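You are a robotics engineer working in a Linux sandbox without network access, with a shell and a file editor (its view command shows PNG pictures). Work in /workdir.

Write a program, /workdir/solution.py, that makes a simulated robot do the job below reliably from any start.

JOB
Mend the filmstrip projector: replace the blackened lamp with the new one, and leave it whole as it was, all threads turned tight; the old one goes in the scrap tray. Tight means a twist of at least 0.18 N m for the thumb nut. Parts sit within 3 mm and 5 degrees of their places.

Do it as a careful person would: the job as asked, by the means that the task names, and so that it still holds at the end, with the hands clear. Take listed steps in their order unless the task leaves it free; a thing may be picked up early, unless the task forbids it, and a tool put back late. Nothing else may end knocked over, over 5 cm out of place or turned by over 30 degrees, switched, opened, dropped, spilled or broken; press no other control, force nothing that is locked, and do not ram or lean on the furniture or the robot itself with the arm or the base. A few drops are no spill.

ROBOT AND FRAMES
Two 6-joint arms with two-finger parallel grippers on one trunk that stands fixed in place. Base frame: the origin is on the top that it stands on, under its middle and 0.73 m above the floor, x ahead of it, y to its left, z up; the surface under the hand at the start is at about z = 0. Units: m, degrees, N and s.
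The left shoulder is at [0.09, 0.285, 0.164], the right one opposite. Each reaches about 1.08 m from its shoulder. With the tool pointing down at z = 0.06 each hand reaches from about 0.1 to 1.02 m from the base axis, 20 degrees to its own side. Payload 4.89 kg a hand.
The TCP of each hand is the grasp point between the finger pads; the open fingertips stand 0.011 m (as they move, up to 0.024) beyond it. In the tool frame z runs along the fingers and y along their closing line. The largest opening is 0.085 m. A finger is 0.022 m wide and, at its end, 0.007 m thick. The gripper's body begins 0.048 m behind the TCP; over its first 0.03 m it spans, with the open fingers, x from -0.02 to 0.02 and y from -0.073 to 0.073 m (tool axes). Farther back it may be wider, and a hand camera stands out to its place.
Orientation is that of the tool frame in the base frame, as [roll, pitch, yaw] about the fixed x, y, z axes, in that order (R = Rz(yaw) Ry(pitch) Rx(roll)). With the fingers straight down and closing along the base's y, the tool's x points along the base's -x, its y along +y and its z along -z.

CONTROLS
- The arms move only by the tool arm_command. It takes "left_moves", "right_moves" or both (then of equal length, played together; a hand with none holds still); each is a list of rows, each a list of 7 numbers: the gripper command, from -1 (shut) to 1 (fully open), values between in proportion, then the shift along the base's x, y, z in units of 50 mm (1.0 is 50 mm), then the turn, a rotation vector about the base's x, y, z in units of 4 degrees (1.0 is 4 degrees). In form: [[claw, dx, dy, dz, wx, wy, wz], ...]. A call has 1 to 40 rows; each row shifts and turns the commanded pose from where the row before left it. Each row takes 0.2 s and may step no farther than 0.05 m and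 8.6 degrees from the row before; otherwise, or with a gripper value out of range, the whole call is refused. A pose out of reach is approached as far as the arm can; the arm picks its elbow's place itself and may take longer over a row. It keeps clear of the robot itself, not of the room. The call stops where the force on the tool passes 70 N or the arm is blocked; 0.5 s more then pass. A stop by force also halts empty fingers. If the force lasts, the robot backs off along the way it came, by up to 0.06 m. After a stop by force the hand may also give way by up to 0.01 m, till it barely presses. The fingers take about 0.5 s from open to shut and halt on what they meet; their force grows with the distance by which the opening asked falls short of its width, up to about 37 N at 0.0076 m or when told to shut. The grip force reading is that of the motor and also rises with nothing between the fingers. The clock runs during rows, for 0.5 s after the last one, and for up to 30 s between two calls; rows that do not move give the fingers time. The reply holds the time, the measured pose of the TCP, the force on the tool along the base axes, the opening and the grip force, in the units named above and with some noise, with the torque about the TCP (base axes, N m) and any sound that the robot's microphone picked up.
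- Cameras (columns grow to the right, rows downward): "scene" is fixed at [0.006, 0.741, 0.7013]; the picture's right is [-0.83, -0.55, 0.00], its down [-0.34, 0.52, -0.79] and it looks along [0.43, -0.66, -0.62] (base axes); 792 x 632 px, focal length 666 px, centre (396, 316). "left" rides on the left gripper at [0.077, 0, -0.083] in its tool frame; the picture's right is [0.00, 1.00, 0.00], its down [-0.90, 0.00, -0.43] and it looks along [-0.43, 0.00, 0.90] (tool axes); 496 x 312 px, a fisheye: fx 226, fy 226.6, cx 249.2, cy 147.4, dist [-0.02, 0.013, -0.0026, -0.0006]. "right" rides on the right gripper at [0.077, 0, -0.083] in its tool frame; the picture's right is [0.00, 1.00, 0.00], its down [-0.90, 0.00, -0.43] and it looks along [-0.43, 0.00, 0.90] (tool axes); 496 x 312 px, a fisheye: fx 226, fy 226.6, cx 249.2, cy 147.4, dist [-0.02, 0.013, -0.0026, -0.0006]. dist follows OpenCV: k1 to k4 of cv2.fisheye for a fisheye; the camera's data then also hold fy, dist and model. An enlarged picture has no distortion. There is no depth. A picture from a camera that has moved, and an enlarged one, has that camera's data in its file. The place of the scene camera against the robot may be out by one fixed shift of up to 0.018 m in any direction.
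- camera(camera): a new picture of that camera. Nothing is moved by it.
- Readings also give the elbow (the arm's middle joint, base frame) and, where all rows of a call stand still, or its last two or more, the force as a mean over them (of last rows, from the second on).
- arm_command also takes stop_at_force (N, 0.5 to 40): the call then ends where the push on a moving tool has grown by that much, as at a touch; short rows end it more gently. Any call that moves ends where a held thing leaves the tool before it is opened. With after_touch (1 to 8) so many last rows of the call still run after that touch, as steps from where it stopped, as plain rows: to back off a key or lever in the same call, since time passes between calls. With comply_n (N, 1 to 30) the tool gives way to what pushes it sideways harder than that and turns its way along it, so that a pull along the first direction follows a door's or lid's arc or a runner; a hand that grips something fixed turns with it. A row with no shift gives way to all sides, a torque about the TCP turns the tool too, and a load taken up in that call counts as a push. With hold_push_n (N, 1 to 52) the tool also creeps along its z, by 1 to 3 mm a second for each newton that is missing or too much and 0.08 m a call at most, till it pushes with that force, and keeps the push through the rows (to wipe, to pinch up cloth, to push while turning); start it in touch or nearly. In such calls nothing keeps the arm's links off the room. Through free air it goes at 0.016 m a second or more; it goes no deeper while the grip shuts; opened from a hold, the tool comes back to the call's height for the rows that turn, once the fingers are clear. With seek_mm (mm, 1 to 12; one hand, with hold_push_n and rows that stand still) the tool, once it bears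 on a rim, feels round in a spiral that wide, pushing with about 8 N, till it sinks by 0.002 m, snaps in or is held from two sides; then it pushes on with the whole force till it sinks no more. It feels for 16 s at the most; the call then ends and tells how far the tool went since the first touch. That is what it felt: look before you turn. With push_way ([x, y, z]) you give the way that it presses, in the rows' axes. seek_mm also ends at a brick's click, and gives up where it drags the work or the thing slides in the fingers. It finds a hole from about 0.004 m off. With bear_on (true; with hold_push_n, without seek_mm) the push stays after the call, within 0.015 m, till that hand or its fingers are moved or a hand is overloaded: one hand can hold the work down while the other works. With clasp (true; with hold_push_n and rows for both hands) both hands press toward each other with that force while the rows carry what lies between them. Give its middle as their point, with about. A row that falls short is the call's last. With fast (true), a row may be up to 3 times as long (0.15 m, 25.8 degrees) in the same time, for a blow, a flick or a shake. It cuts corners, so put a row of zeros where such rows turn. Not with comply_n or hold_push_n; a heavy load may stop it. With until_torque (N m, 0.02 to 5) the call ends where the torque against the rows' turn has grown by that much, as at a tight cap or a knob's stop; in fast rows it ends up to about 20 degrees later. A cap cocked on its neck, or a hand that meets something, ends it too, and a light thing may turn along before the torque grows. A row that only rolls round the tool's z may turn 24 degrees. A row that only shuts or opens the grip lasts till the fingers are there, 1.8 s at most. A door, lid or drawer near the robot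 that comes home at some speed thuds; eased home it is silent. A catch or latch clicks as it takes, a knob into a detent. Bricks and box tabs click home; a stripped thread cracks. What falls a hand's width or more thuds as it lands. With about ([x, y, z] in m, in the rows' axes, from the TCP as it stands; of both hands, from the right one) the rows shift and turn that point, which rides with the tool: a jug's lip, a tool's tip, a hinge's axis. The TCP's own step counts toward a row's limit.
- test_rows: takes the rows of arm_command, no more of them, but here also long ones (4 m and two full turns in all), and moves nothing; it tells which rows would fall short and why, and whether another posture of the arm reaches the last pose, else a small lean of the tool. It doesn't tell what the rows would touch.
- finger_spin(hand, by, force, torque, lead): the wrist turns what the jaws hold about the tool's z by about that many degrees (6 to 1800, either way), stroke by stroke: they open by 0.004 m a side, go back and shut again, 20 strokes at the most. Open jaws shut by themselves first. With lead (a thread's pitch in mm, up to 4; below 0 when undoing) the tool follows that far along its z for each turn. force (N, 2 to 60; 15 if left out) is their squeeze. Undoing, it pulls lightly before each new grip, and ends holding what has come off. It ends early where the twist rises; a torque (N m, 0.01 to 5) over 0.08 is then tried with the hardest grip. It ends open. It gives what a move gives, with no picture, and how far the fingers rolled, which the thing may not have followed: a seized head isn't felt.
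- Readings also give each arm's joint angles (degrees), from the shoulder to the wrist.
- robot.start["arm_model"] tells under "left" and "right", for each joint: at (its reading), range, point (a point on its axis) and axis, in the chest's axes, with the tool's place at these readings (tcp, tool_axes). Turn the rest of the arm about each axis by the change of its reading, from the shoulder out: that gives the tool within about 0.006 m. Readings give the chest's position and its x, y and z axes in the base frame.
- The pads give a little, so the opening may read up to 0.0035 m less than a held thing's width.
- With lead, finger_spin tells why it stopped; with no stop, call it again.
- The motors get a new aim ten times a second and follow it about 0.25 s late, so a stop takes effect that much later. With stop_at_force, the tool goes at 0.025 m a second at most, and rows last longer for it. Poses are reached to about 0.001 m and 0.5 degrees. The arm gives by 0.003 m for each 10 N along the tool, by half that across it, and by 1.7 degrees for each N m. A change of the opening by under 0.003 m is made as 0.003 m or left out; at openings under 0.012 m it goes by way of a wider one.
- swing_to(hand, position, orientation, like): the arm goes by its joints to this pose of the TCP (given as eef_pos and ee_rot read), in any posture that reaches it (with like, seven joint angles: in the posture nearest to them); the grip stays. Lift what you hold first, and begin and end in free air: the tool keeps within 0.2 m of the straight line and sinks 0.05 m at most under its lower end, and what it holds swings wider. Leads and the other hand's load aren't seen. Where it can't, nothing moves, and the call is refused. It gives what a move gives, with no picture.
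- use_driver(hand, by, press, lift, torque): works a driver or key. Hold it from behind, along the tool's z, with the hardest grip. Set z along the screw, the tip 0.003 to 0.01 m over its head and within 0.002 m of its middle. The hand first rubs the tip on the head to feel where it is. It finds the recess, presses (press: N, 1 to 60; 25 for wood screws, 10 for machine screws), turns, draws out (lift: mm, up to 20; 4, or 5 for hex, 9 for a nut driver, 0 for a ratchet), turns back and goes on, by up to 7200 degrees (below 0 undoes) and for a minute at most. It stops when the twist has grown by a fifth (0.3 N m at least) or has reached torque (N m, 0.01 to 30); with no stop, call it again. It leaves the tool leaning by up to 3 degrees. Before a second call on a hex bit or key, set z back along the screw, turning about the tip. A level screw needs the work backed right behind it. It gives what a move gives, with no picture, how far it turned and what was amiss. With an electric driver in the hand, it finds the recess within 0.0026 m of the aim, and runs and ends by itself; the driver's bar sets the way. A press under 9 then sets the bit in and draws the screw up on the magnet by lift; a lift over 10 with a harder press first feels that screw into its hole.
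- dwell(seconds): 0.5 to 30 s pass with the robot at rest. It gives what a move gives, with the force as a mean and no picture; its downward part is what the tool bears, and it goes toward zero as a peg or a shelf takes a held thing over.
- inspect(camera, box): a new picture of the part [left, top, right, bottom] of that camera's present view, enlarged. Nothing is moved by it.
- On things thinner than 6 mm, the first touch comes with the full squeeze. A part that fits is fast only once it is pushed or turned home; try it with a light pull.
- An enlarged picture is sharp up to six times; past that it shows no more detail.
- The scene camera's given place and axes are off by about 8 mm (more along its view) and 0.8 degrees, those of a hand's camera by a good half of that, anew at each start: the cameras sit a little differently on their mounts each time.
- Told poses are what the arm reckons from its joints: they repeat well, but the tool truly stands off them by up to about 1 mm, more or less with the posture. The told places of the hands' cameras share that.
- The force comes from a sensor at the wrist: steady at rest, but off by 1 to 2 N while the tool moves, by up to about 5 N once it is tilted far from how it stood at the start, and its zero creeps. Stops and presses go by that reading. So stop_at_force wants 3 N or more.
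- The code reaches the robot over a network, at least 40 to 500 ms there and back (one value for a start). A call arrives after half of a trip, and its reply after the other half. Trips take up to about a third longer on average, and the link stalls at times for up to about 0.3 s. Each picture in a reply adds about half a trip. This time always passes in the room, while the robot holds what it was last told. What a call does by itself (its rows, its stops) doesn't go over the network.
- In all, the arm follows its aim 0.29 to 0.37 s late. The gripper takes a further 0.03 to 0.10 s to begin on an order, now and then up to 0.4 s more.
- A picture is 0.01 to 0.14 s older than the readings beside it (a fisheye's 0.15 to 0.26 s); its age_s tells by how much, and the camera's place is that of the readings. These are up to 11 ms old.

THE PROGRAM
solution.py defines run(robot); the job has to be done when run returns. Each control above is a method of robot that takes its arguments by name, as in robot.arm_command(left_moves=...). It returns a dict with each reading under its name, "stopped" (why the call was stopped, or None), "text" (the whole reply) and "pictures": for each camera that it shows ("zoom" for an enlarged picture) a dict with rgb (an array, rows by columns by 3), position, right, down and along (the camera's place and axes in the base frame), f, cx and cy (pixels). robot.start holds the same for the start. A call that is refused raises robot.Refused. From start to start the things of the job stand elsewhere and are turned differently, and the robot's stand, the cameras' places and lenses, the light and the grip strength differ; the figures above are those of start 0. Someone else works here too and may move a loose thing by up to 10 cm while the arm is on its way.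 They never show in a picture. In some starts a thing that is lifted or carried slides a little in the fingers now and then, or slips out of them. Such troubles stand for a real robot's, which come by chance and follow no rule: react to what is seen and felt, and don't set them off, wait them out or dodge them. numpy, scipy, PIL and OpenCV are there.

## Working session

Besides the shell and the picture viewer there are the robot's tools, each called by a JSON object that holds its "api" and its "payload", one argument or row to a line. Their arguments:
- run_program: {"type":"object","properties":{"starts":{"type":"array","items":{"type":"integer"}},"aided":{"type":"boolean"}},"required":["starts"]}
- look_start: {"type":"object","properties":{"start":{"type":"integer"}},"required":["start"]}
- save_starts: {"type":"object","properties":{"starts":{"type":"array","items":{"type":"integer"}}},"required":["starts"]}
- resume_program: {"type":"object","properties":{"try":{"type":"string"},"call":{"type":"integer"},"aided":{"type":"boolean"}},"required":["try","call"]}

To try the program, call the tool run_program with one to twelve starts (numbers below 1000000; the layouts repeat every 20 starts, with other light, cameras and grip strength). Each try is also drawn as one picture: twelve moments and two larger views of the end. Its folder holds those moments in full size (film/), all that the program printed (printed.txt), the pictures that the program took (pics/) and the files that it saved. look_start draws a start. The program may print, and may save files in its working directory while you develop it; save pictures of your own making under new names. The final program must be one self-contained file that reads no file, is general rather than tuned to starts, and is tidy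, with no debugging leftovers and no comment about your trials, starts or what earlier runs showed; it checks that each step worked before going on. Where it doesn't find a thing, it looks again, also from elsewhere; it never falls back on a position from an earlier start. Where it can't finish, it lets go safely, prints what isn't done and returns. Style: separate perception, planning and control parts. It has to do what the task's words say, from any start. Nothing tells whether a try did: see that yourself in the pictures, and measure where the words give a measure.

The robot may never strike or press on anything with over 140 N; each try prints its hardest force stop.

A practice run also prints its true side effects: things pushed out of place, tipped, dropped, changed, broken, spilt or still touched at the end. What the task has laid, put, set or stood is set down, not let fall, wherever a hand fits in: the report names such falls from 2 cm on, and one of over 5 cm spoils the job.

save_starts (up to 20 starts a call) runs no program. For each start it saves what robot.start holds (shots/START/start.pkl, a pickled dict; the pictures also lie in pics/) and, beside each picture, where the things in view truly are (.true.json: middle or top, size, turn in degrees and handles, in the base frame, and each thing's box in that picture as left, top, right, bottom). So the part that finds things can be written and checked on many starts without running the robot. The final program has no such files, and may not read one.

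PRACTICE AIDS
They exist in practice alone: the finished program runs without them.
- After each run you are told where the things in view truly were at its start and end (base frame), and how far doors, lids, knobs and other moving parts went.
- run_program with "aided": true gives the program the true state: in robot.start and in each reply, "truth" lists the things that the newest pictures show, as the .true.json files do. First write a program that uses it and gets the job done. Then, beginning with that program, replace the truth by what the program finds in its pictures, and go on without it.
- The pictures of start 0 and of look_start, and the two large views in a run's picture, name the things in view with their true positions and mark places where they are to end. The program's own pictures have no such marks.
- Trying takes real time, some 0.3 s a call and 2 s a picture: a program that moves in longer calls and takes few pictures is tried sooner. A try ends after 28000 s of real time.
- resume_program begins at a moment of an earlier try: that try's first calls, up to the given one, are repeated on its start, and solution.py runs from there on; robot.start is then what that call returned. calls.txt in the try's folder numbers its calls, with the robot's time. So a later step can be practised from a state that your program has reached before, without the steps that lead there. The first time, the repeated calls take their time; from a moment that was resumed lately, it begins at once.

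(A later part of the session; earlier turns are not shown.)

View /workdir/pics/a.png

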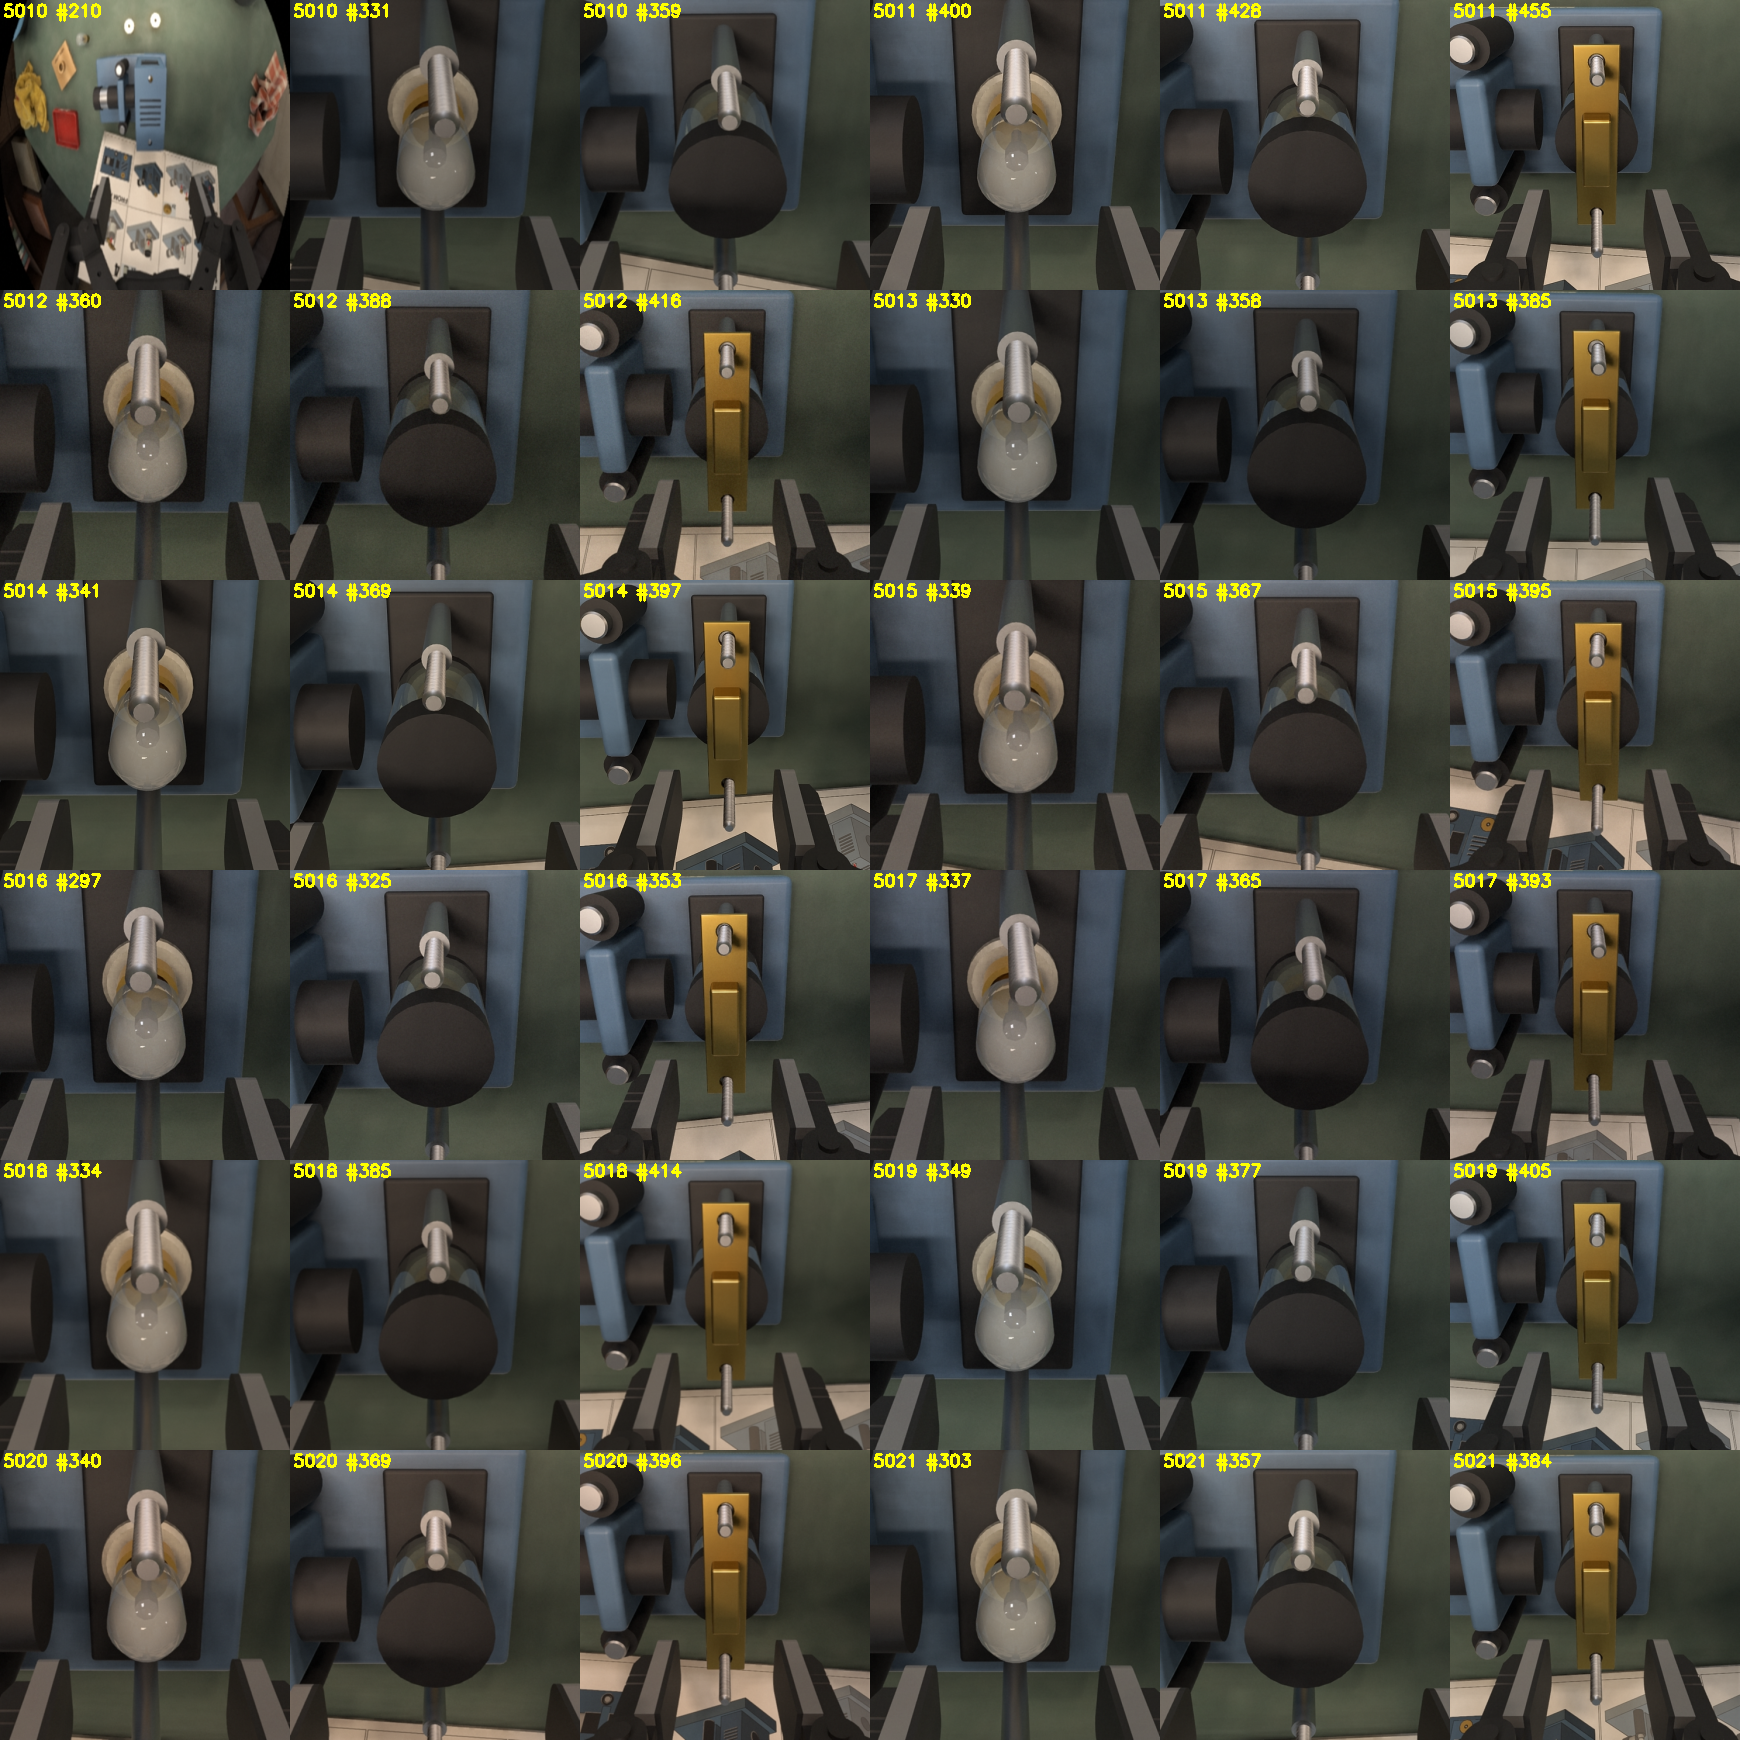

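View /workdir/runs/051_start5010/pics/387_zoom.png

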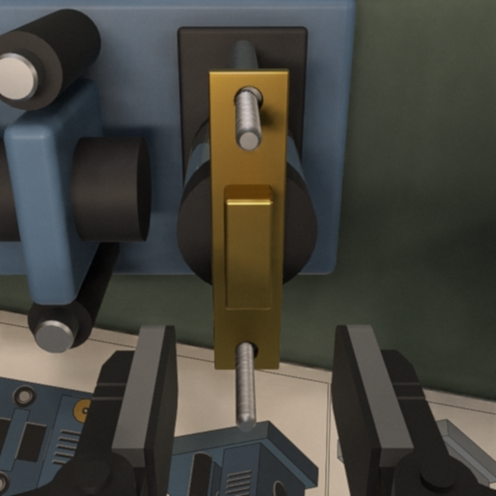

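{"api": "run_program", "payload": {
  "starts": [5022,5023,5024,5025,5026,5027,5028,5029]
}}

```text
start 5022: the program ran to its end; ended at 1434 s after 487 calls; force stops 0; side effects: none; picture: runs/052_start5022/film.png
truly, at the start (base frame, m): filmstrip projector middle [0.33, 0.065, 0.075], turned -90.0 degrees; lamp hood middle [0.33, 0.12, 0.082], turned -90.0 degrees; new lamp middle [0.292, -0.143, 0.023], turned 153.0 degrees; thumb nut middle [0.288, 0.12, 0.141], turned -90.0 degrees; thumb nut middle [0.372, 0.12, 0.141], turned -90.0 degrees; scrap tray top [0.44, -0.173, 0.004], turned -61.0 degrees; projector leaflet middle [0.576, 0.149, 0.133], turned -98.0 degrees; scrap tray middle [0.44, -0.173, 0.011], turned -61.0 degrees; lamp holder middle [0.294, -0.185, 0.011], turned -113.0 degrees
truly, at the end (base frame, m): filmstrip projector middle [0.329, 0.065, 0.075], turned -90.0 degrees; lamp hood middle [0.329, 0.12, 0.082], turned -90.0 degrees; thumb nut middle [0.287, 0.12, 0.141], turned -85.0 degrees; thumb nut middle [0.371, 0.121, 0.141], turned -127.0 degrees; blackened lamp middle [0.441, -0.173, 0.035], turned -90.0 degrees; scrap tray top [0.44, -0.173, 0.004], turned -61.0 degrees; projector leaflet middle [0.576, 0.149, 0.133], turned -98.0 degrees; scrap tray middle [0.44, -0.173, 0.011], turned -61.0 degrees; lamp holder middle [0.294, -0.185, 0.011], turned -113.0 degrees
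The lamp is replaced and the projector is whole again.

start 5023: the program ran to its end; ended at 1365 s after 465 calls; force stops 0; side effects: none; picture: runs/052_start5023/film.png
truly, at the start (base frame, m): filmstrip projector middle [0.33, 0.065, 0.075], turned -90.0 degrees; lamp hood middle [0.33, 0.12, 0.082], turned -90.0 degrees; new lamp middle [0.25, -0.127, 0.013], turned -33.0 degrees; thumb nut middle [0.288, 0.12, 0.141], turned -90.0 degrees; thumb nut middle [0.372, 0.12, 0.141], turned -90.0 degrees; scrap tray top [0.435, -0.162, 0.004], turned -91.0 degrees; scrap tray middle [0.435, -0.162, 0.011], turned -91.0 degrees; projector leaflet middle [0.568, 0.138, 0.133], turned -82.0 degrees; lamp holder middle [0.296, -0.216, 0.011], turned -87.0 degrees; yellow shirt middle [0.317, -0.379, 0.024], its own corners (two of the hem, then the upper outer ends) [[0.221, -0.366, 0.005], [0.403, -0.291, 0.003], [0.36, -0.354, 0.008], [0.323, -0.434, 0.003]], the middle of its top edge [0.293, -0.313, 0.001], 20% lying open
truly, at the end (base frame, m): filmstrip projector middle [0.329, 0.065, 0.075], turned -90.0 degrees; lamp hood middle [0.329, 0.121, 0.082], turned -90.0 degrees; thumb nut middle [0.287, 0.12, 0.141], turned -86.0 degrees; thumb nut middle [0.371, 0.121, 0.141], turned -124.0 degrees; blackened lamp middle [0.435, -0.163, 0.035], turned -91.0 degrees; scrap tray top [0.435, -0.162, 0.004], turned -91.0 degrees; projector leaflet middle [0.568, 0.138, 0.133], turned -82.0 degrees; scrap tray middle [0.435, -0.162, 0.011], turned -91.0 degrees; lamp holder middle [0.296, -0.216, 0.011], turned -87.0 degrees
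The lamp is replaced and the projector is whole again.

start 5024: the program ran to its end; ended at 1370 s after 470 calls; force stops 0; side effects: none; picture: runs/052_start5024/film.png
truly, at the start (base frame, m): filmstrip projector middle [0.33, 0.065, 0.075], turned -90.0 degrees; lamp hood middle [0.33, 0.12, 0.082], turned -90.0 degrees; new lamp middle [0.236, -0.184, 0.015], turned -132.0 degrees; thumb nut middle [0.288, 0.12, 0.141], turned -90.0 degrees; thumb nut middle [0.372, 0.12, 0.141], turned -90.0 degrees; scrap tray top [0.418, -0.198, 0.004], turned -89.0 degrees; projector leaflet middle [0.598, 0.039, 0.133], turned -91.0 degrees; scrap tray middle [0.418, -0.198, 0.011], turned -89.0 degrees; lamp holder middle [0.302, -0.198, 0.011], turned -69.0 degrees
truly, at the end (base frame, m): filmstrip projector middle [0.329, 0.066, 0.075], turned -90.0 degrees; lamp hood middle [0.328, 0.121, 0.082], turned -90.0 degrees; thumb nut middle [0.286, 0.121, 0.141], turned 111.0 degrees; thumb nut middle [0.37, 0.121, 0.141], turned -126.0 degrees; blackened lamp middle [0.418, -0.198, 0.035], turned -90.0 degrees; scrap tray top [0.418, -0.198, 0.004], turned -89.0 degrees; projector leaflet middle [0.598, 0.039, 0.133], turned -91.0 degrees; scrap tray middle [0.418, -0.198, 0.011], turned -89.0 degrees; lamp holder middle [0.302, -0.198, 0.011], turned -69.0 degrees
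The lamp is replaced and the projector is whole again.

start 5025: the program ran to its end; ended at 1414 s after 495 calls; force stops 0; side effects: none; picture: runs/052_start5025/film.png
truly, at the start (base frame, m): filmstrip projector middle [0.33, 0.065, 0.075], turned -90.0 degrees; lamp hood middle [0.33, 0.12, 0.082], turned -90.0 degrees; new lamp middle [0.252, -0.188, 0.023], turned 113.0 degrees; thumb nut middle [0.288, 0.12, 0.141], turned -90.0 degrees; thumb nut middle [0.372, 0.12, 0.141], turned -90.0 degrees; scrap tray top [0.391, -0.207, 0.004], turned -101.0 degrees; projector leaflet middle [0.559, 0.129, 0.133], turned -97.0 degrees; scrap tray middle [0.391, -0.207, 0.011], turned -101.0 degrees
truly, at the end (base frame, m): filmstrip projector middle [0.329, 0.065, 0.075], turned -89.0 degrees; lamp hood middle [0.328, 0.12, 0.082], turned -89.0 degrees; thumb nut middle [0.287, 0.12, 0.141], turned -75.0 degrees; thumb nut middle [0.371, 0.121, 0.141], turned -123.0 degrees; blackened lamp middle [0.392, -0.207, 0.035], turned -90.0 degrees; scrap tray top [0.391, -0.207, 0.004], turned -101.0 degrees; projector leaflet middle [0.559, 0.129, 0.133], turned -97.0 degrees; lamp holder middle [0.27, -0.161, 0.011], turned -93.0 degrees; scrap tray middle [0.391, -0.207, 0.011], turned -101.0 degrees
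Trying to fit the chimney: the chimney could not be seen in place.
The lamp is replaced and the projector is whole again.

start 5026: the program ran to its end; ended at 1369 s after 484 calls; force stops 0; side effects: none; picture: runs/052_start5026/film.png
truly, at the start (base frame, m): filmstrip projector middle [0.33, 0.065, 0.075], turned -90.0 degrees; lamp hood middle [0.33, 0.12, 0.082], turned -90.0 degrees; new lamp middle [0.225, -0.22, 0.015], turned -124.0 degrees; thumb nut middle [0.288, 0.12, 0.141], turned -90.0 degrees; thumb nut middle [0.372, 0.12, 0.141], turned -90.0 degrees; scrap tray top [0.439, -0.163, 0.004], turned -77.0 degrees; projector leaflet middle [0.561, 0.155, 0.133], turned -85.0 degrees; scrap tray middle [0.439, -0.163, 0.011], turned -77.0 degrees; checked cloth middle [0.329, 0.577, 0.022], its own corners [[0.297, 0.488, 0.001], [0.413, 0.552, 0.001], [0.427, 0.58, 0.001], [0.192, 0.629, 0.001]], 28% lying open; lamp holder middle [0.286, -0.206, 0.011], turned -101.0 degrees
truly, at the end (base frame, m): filmstrip projector middle [0.329, 0.065, 0.075], turned -90.0 degrees; lamp hood middle [0.328, 0.121, 0.082], turned -89.0 degrees; thumb nut middle [0.287, 0.12, 0.141], turned -84.0 degrees; thumb nut middle [0.371, 0.121, 0.141], turned -122.0 degrees; blackened lamp middle [0.439, -0.163, 0.035], turned -91.0 degrees; scrap tray top [0.439, -0.163, 0.004], turned -77.0 degrees; projector leaflet middle [0.561, 0.155, 0.133], turned -85.0 degrees; scrap tray middle [0.439, -0.163, 0.011], turned -77.0 degrees; lamp holder middle [0.286, -0.206, 0.011], turned -101.0 degrees
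The lamp is replaced and the projector is whole again.

start 5027: the program ran to its end; ended at 1485 s after 468 calls; force stops 0; side effects: none; picture: runs/052_start5027/film.png
truly, at the start (base frame, m): filmstrip projector middle [0.33, 0.065, 0.075], turned -90.0 degrees; lamp hood middle [0.33, 0.12, 0.082], turned -90.0 degrees; new lamp middle [0.369, -0.212, 0.012], turned 145.0 degrees; thumb nut middle [0.288, 0.12, 0.141], turned -90.0 degrees; thumb nut middle [0.372, 0.12, 0.141], turned -90.0 degrees; scrap tray top [0.438, -0.202, 0.004], turned -115.0 degrees; scrap tray middle [0.438, -0.202, 0.011], turned -115.0 degrees; projector leaflet middle [0.555, 0.16, 0.133], turned -91.0 degrees; checked cloth middle [0.33, 0.577, 0.022], its own corners [[0.297, 0.488, 0.001], [0.413, 0.552, 0.001], [0.428, 0.579, 0.001], [0.192, 0.629, 0.001]], 28% lying open
truly, at the end (base frame, m): filmstrip projector middle [0.329, 0.066, 0.075], turned -90.0 degrees; lamp hood middle [0.328, 0.121, 0.082], turned -90.0 degrees; thumb nut middle [0.287, 0.12, 0.141], turned -75.0 degrees; thumb nut middle [0.371, 0.121, 0.141], turned -124.0 degrees; blackened lamp middle [0.439, -0.202, 0.035], turned -104.0 degrees; scrap tray top [0.438, -0.202, 0.004], turned -115.0 degrees; projector leaflet middle [0.555, 0.16, 0.133], turned -91.0 degrees; scrap tray middle [0.438, -0.202, 0.011], turned -115.0 degrees; lamp holder middle [0.277, -0.194, 0.011], turned -110.0 degrees
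The lamp is replaced and the projector is whole again.

start 5028: the program ran to its end; ended at 1450 s after 516 calls; force stops 0; side effects: none; picture: runs/052_start5028/film.png
truly, at the start (base frame, m): filmstrip projector middle [0.33, 0.065, 0.075], turned -90.0 degrees; lamp hood middle [0.33, 0.12, 0.082], turned -90.0 degrees; new lamp middle [0.317, -0.152, 0.022], turned -144.0 degrees; thumb nut middle [0.288, 0.12, 0.141], turned -90.0 degrees; thumb nut middle [0.372, 0.12, 0.141], turned -90.0 degrees; scrap tray top [0.431, -0.226, 0.004], turned -90.0 degrees; scrap tray middle [0.431, -0.226, 0.011], turned -90.0 degrees; projector leaflet middle [0.563, 0.108, 0.133], turned -91.0 degrees; lamp holder middle [0.281, -0.184, 0.011], turned -91.0 degrees; yellow shirt middle [0.317, -0.379, 0.024], its own corners (two of the hem, then the upper outer ends) [[0.221, -0.366, 0.005], [0.403, -0.291, 0.003], [0.36, -0.354, 0.008], [0.323, -0.434, 0.003]], the middle of its top edge [0.293, -0.313, 0.001], 20% lying open; checked cloth middle [0.33, 0.577, 0.022], its own corners [[0.297, 0.488, 0.001], [0.413, 0.552, 0.001], [0.428, 0.579, 0.001], [0.192, 0.629, 0.001]], 28% lying open
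truly, at the end (base frame, m): filmstrip projector middle [0.329, 0.065, 0.075], turned -90.0 degrees; lamp hood middle [0.328, 0.12, 0.082], turned -90.0 degrees; thumb nut middle [0.287, 0.12, 0.141], turned -77.0 degrees; thumb nut middle [0.371, 0.121, 0.141], turned -106.0 degrees; blackened lamp middle [0.431, -0.226, 0.035], turned -90.0 degrees; scrap tray top [0.431, -0.226, 0.004], turned -90.0 degrees; projector leaflet middle [0.563, 0.108, 0.133], turned -91.0 degrees; lamp holder middle [0.281, -0.184, 0.011], turned -91.0 degrees; scrap tray middle [0.431, -0.226, 0.011], turned -90.0 degrees
Trying to take the chimney off: the part slipped out of the fingers.
Trying to fit the hood: the part slipped out of the fingers.
The lamp is replaced and the projector is whole again.

start 5029: the program ran to its end; ended at 1474 s after 481 calls; force stops 0; side effects: none; picture: runs/052_start5029/film.png
truly, at the start (base frame, m): filmstrip projector middle [0.33, 0.065, 0.075], turned -90.0 degrees; lamp hood middle [0.33, 0.12, 0.082], turned -90.0 degrees; new lamp middle [0.321, -0.161, 0.023], turned -37.0 degrees; thumb nut middle [0.288, 0.12, 0.141], turned -90.0 degrees; thumb nut middle [0.372, 0.12, 0.141], turned -90.0 degrees; scrap tray top [0.453, -0.178, 0.004], turned -69.0 degrees; projector leaflet middle [0.556, 0.127, 0.133], turned -93.0 degrees; scrap tray middle [0.453, -0.178, 0.011], turned -69.0 degrees; lamp holder middle [0.292, -0.186, 0.011], turned -77.0 degrees
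truly, at the end (base frame, m): filmstrip projector middle [0.329, 0.066, 0.075], turned -90.0 degrees; lamp hood middle [0.328, 0.121, 0.082], turned -90.0 degrees; thumb nut middle [0.286, 0.12, 0.141], turned -82.0 degrees; thumb nut middle [0.37, 0.121, 0.141], turned -123.0 degrees; blackened lamp middle [0.454, -0.178, 0.035], turned -90.0 degrees; scrap tray top [0.453, -0.178, 0.004], turned -69.0 degrees; projector leaflet middle [0.556, 0.127, 0.133], turned -93.0 degrees; scrap tray middle [0.453, -0.178, 0.011], turned -69.0 degrees; lamp holder middle [0.292, -0.186, 0.011], turned -77.0 degrees
The lamp is replaced and the projector is whole again.
```

```bash
cd /workdir; cmp solution.py dev/final_051.py && echo "solution.py = tried build"; python dev/inside.py 052; for d in runs/051_* runs/052_*; do grep -H Trying $d/printed.txt; done | sed 's/runs\/05._start//; s/\/printed.txt//'
```

```text
solution.py = tried build
5022 trunk gap 26 mm darkest 48 [351, 381, 410, 439, 467, 508]
5023 trunk gap 27 mm darkest 51 [330, 358, 385, 413, 441, 482]
5024 trunk gap 16 mm darkest 50 [335, 363, 391, 418, 446, 487]
5025 trunk gap 10 mm darkest 53 [335, 387, 414, 442, 470, 514]
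5026 trunk gap 20 mm darkest 51 [346, 377, 405, 434, 461, 502]
5027 trunk gap 26 mm darkest 46 [336, 364, 392, 420, 489]
5028 trunk gap 26 mm darkest 41 [354, 381, 409, 467, 495, 536]
5029 trunk gap 6 mm darkest 49 [348, 376, 404, 432, 460, 501]
5010:Trying to take the hood off: the part slipped out of the fingers.
5011:Trying to stand the new lamp up: the new lamp could not be seen in place.
5012:Trying to take the chimney off: the part slipped out of the fingers.
5012:Trying to screw the second nut tight: the part slipped out of the fingers.
5018:Trying to fit the chimney: the chimney could not be seen in place.
5020:Trying to screw the second nut tight: the second nut could not be seen in place.
5021:Trying to fit the chimney: the chimney could not be seen in place.
5025:Trying to fit the chimney: the chimney could not be seen in place.
5028:Trying to take the chimney off: the part slipped out of the fingers.
5028:Trying to fit the hood: the part slipped out of the fingers.
```

View /workdir/pics/a.png

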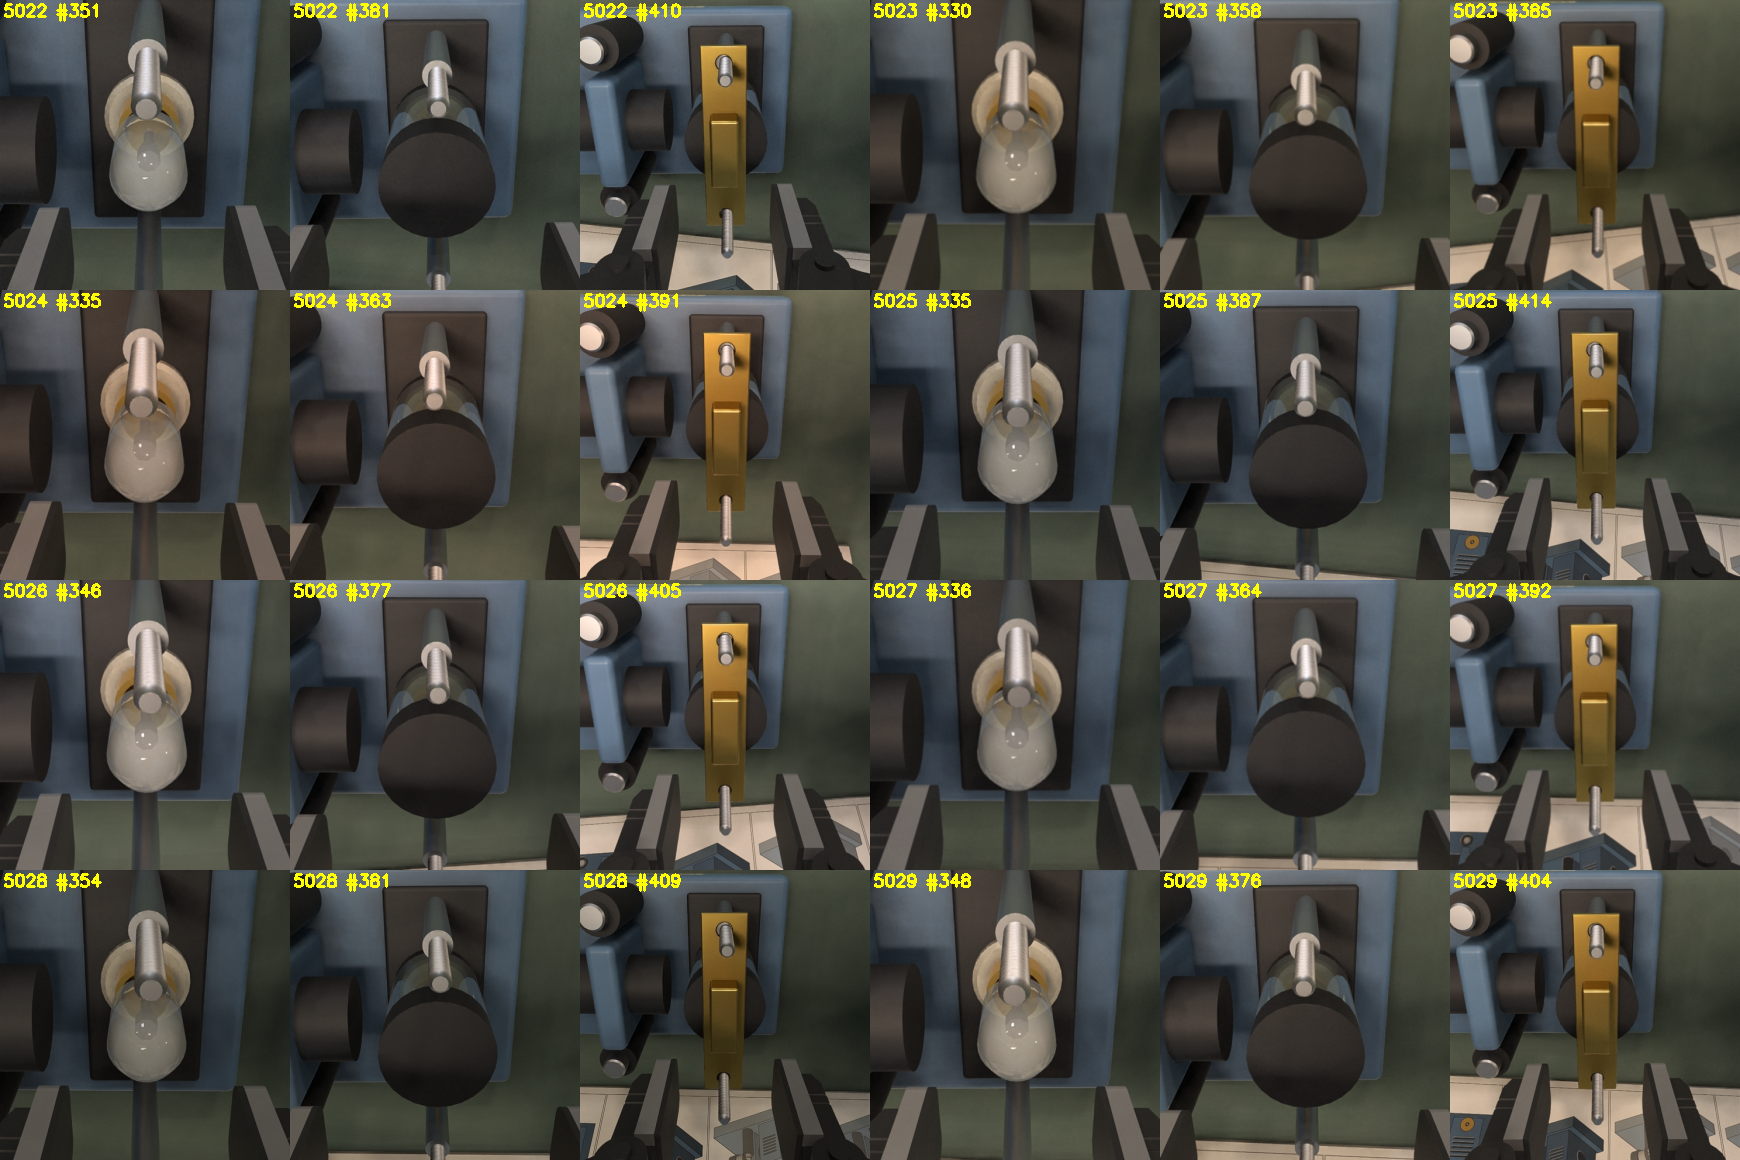

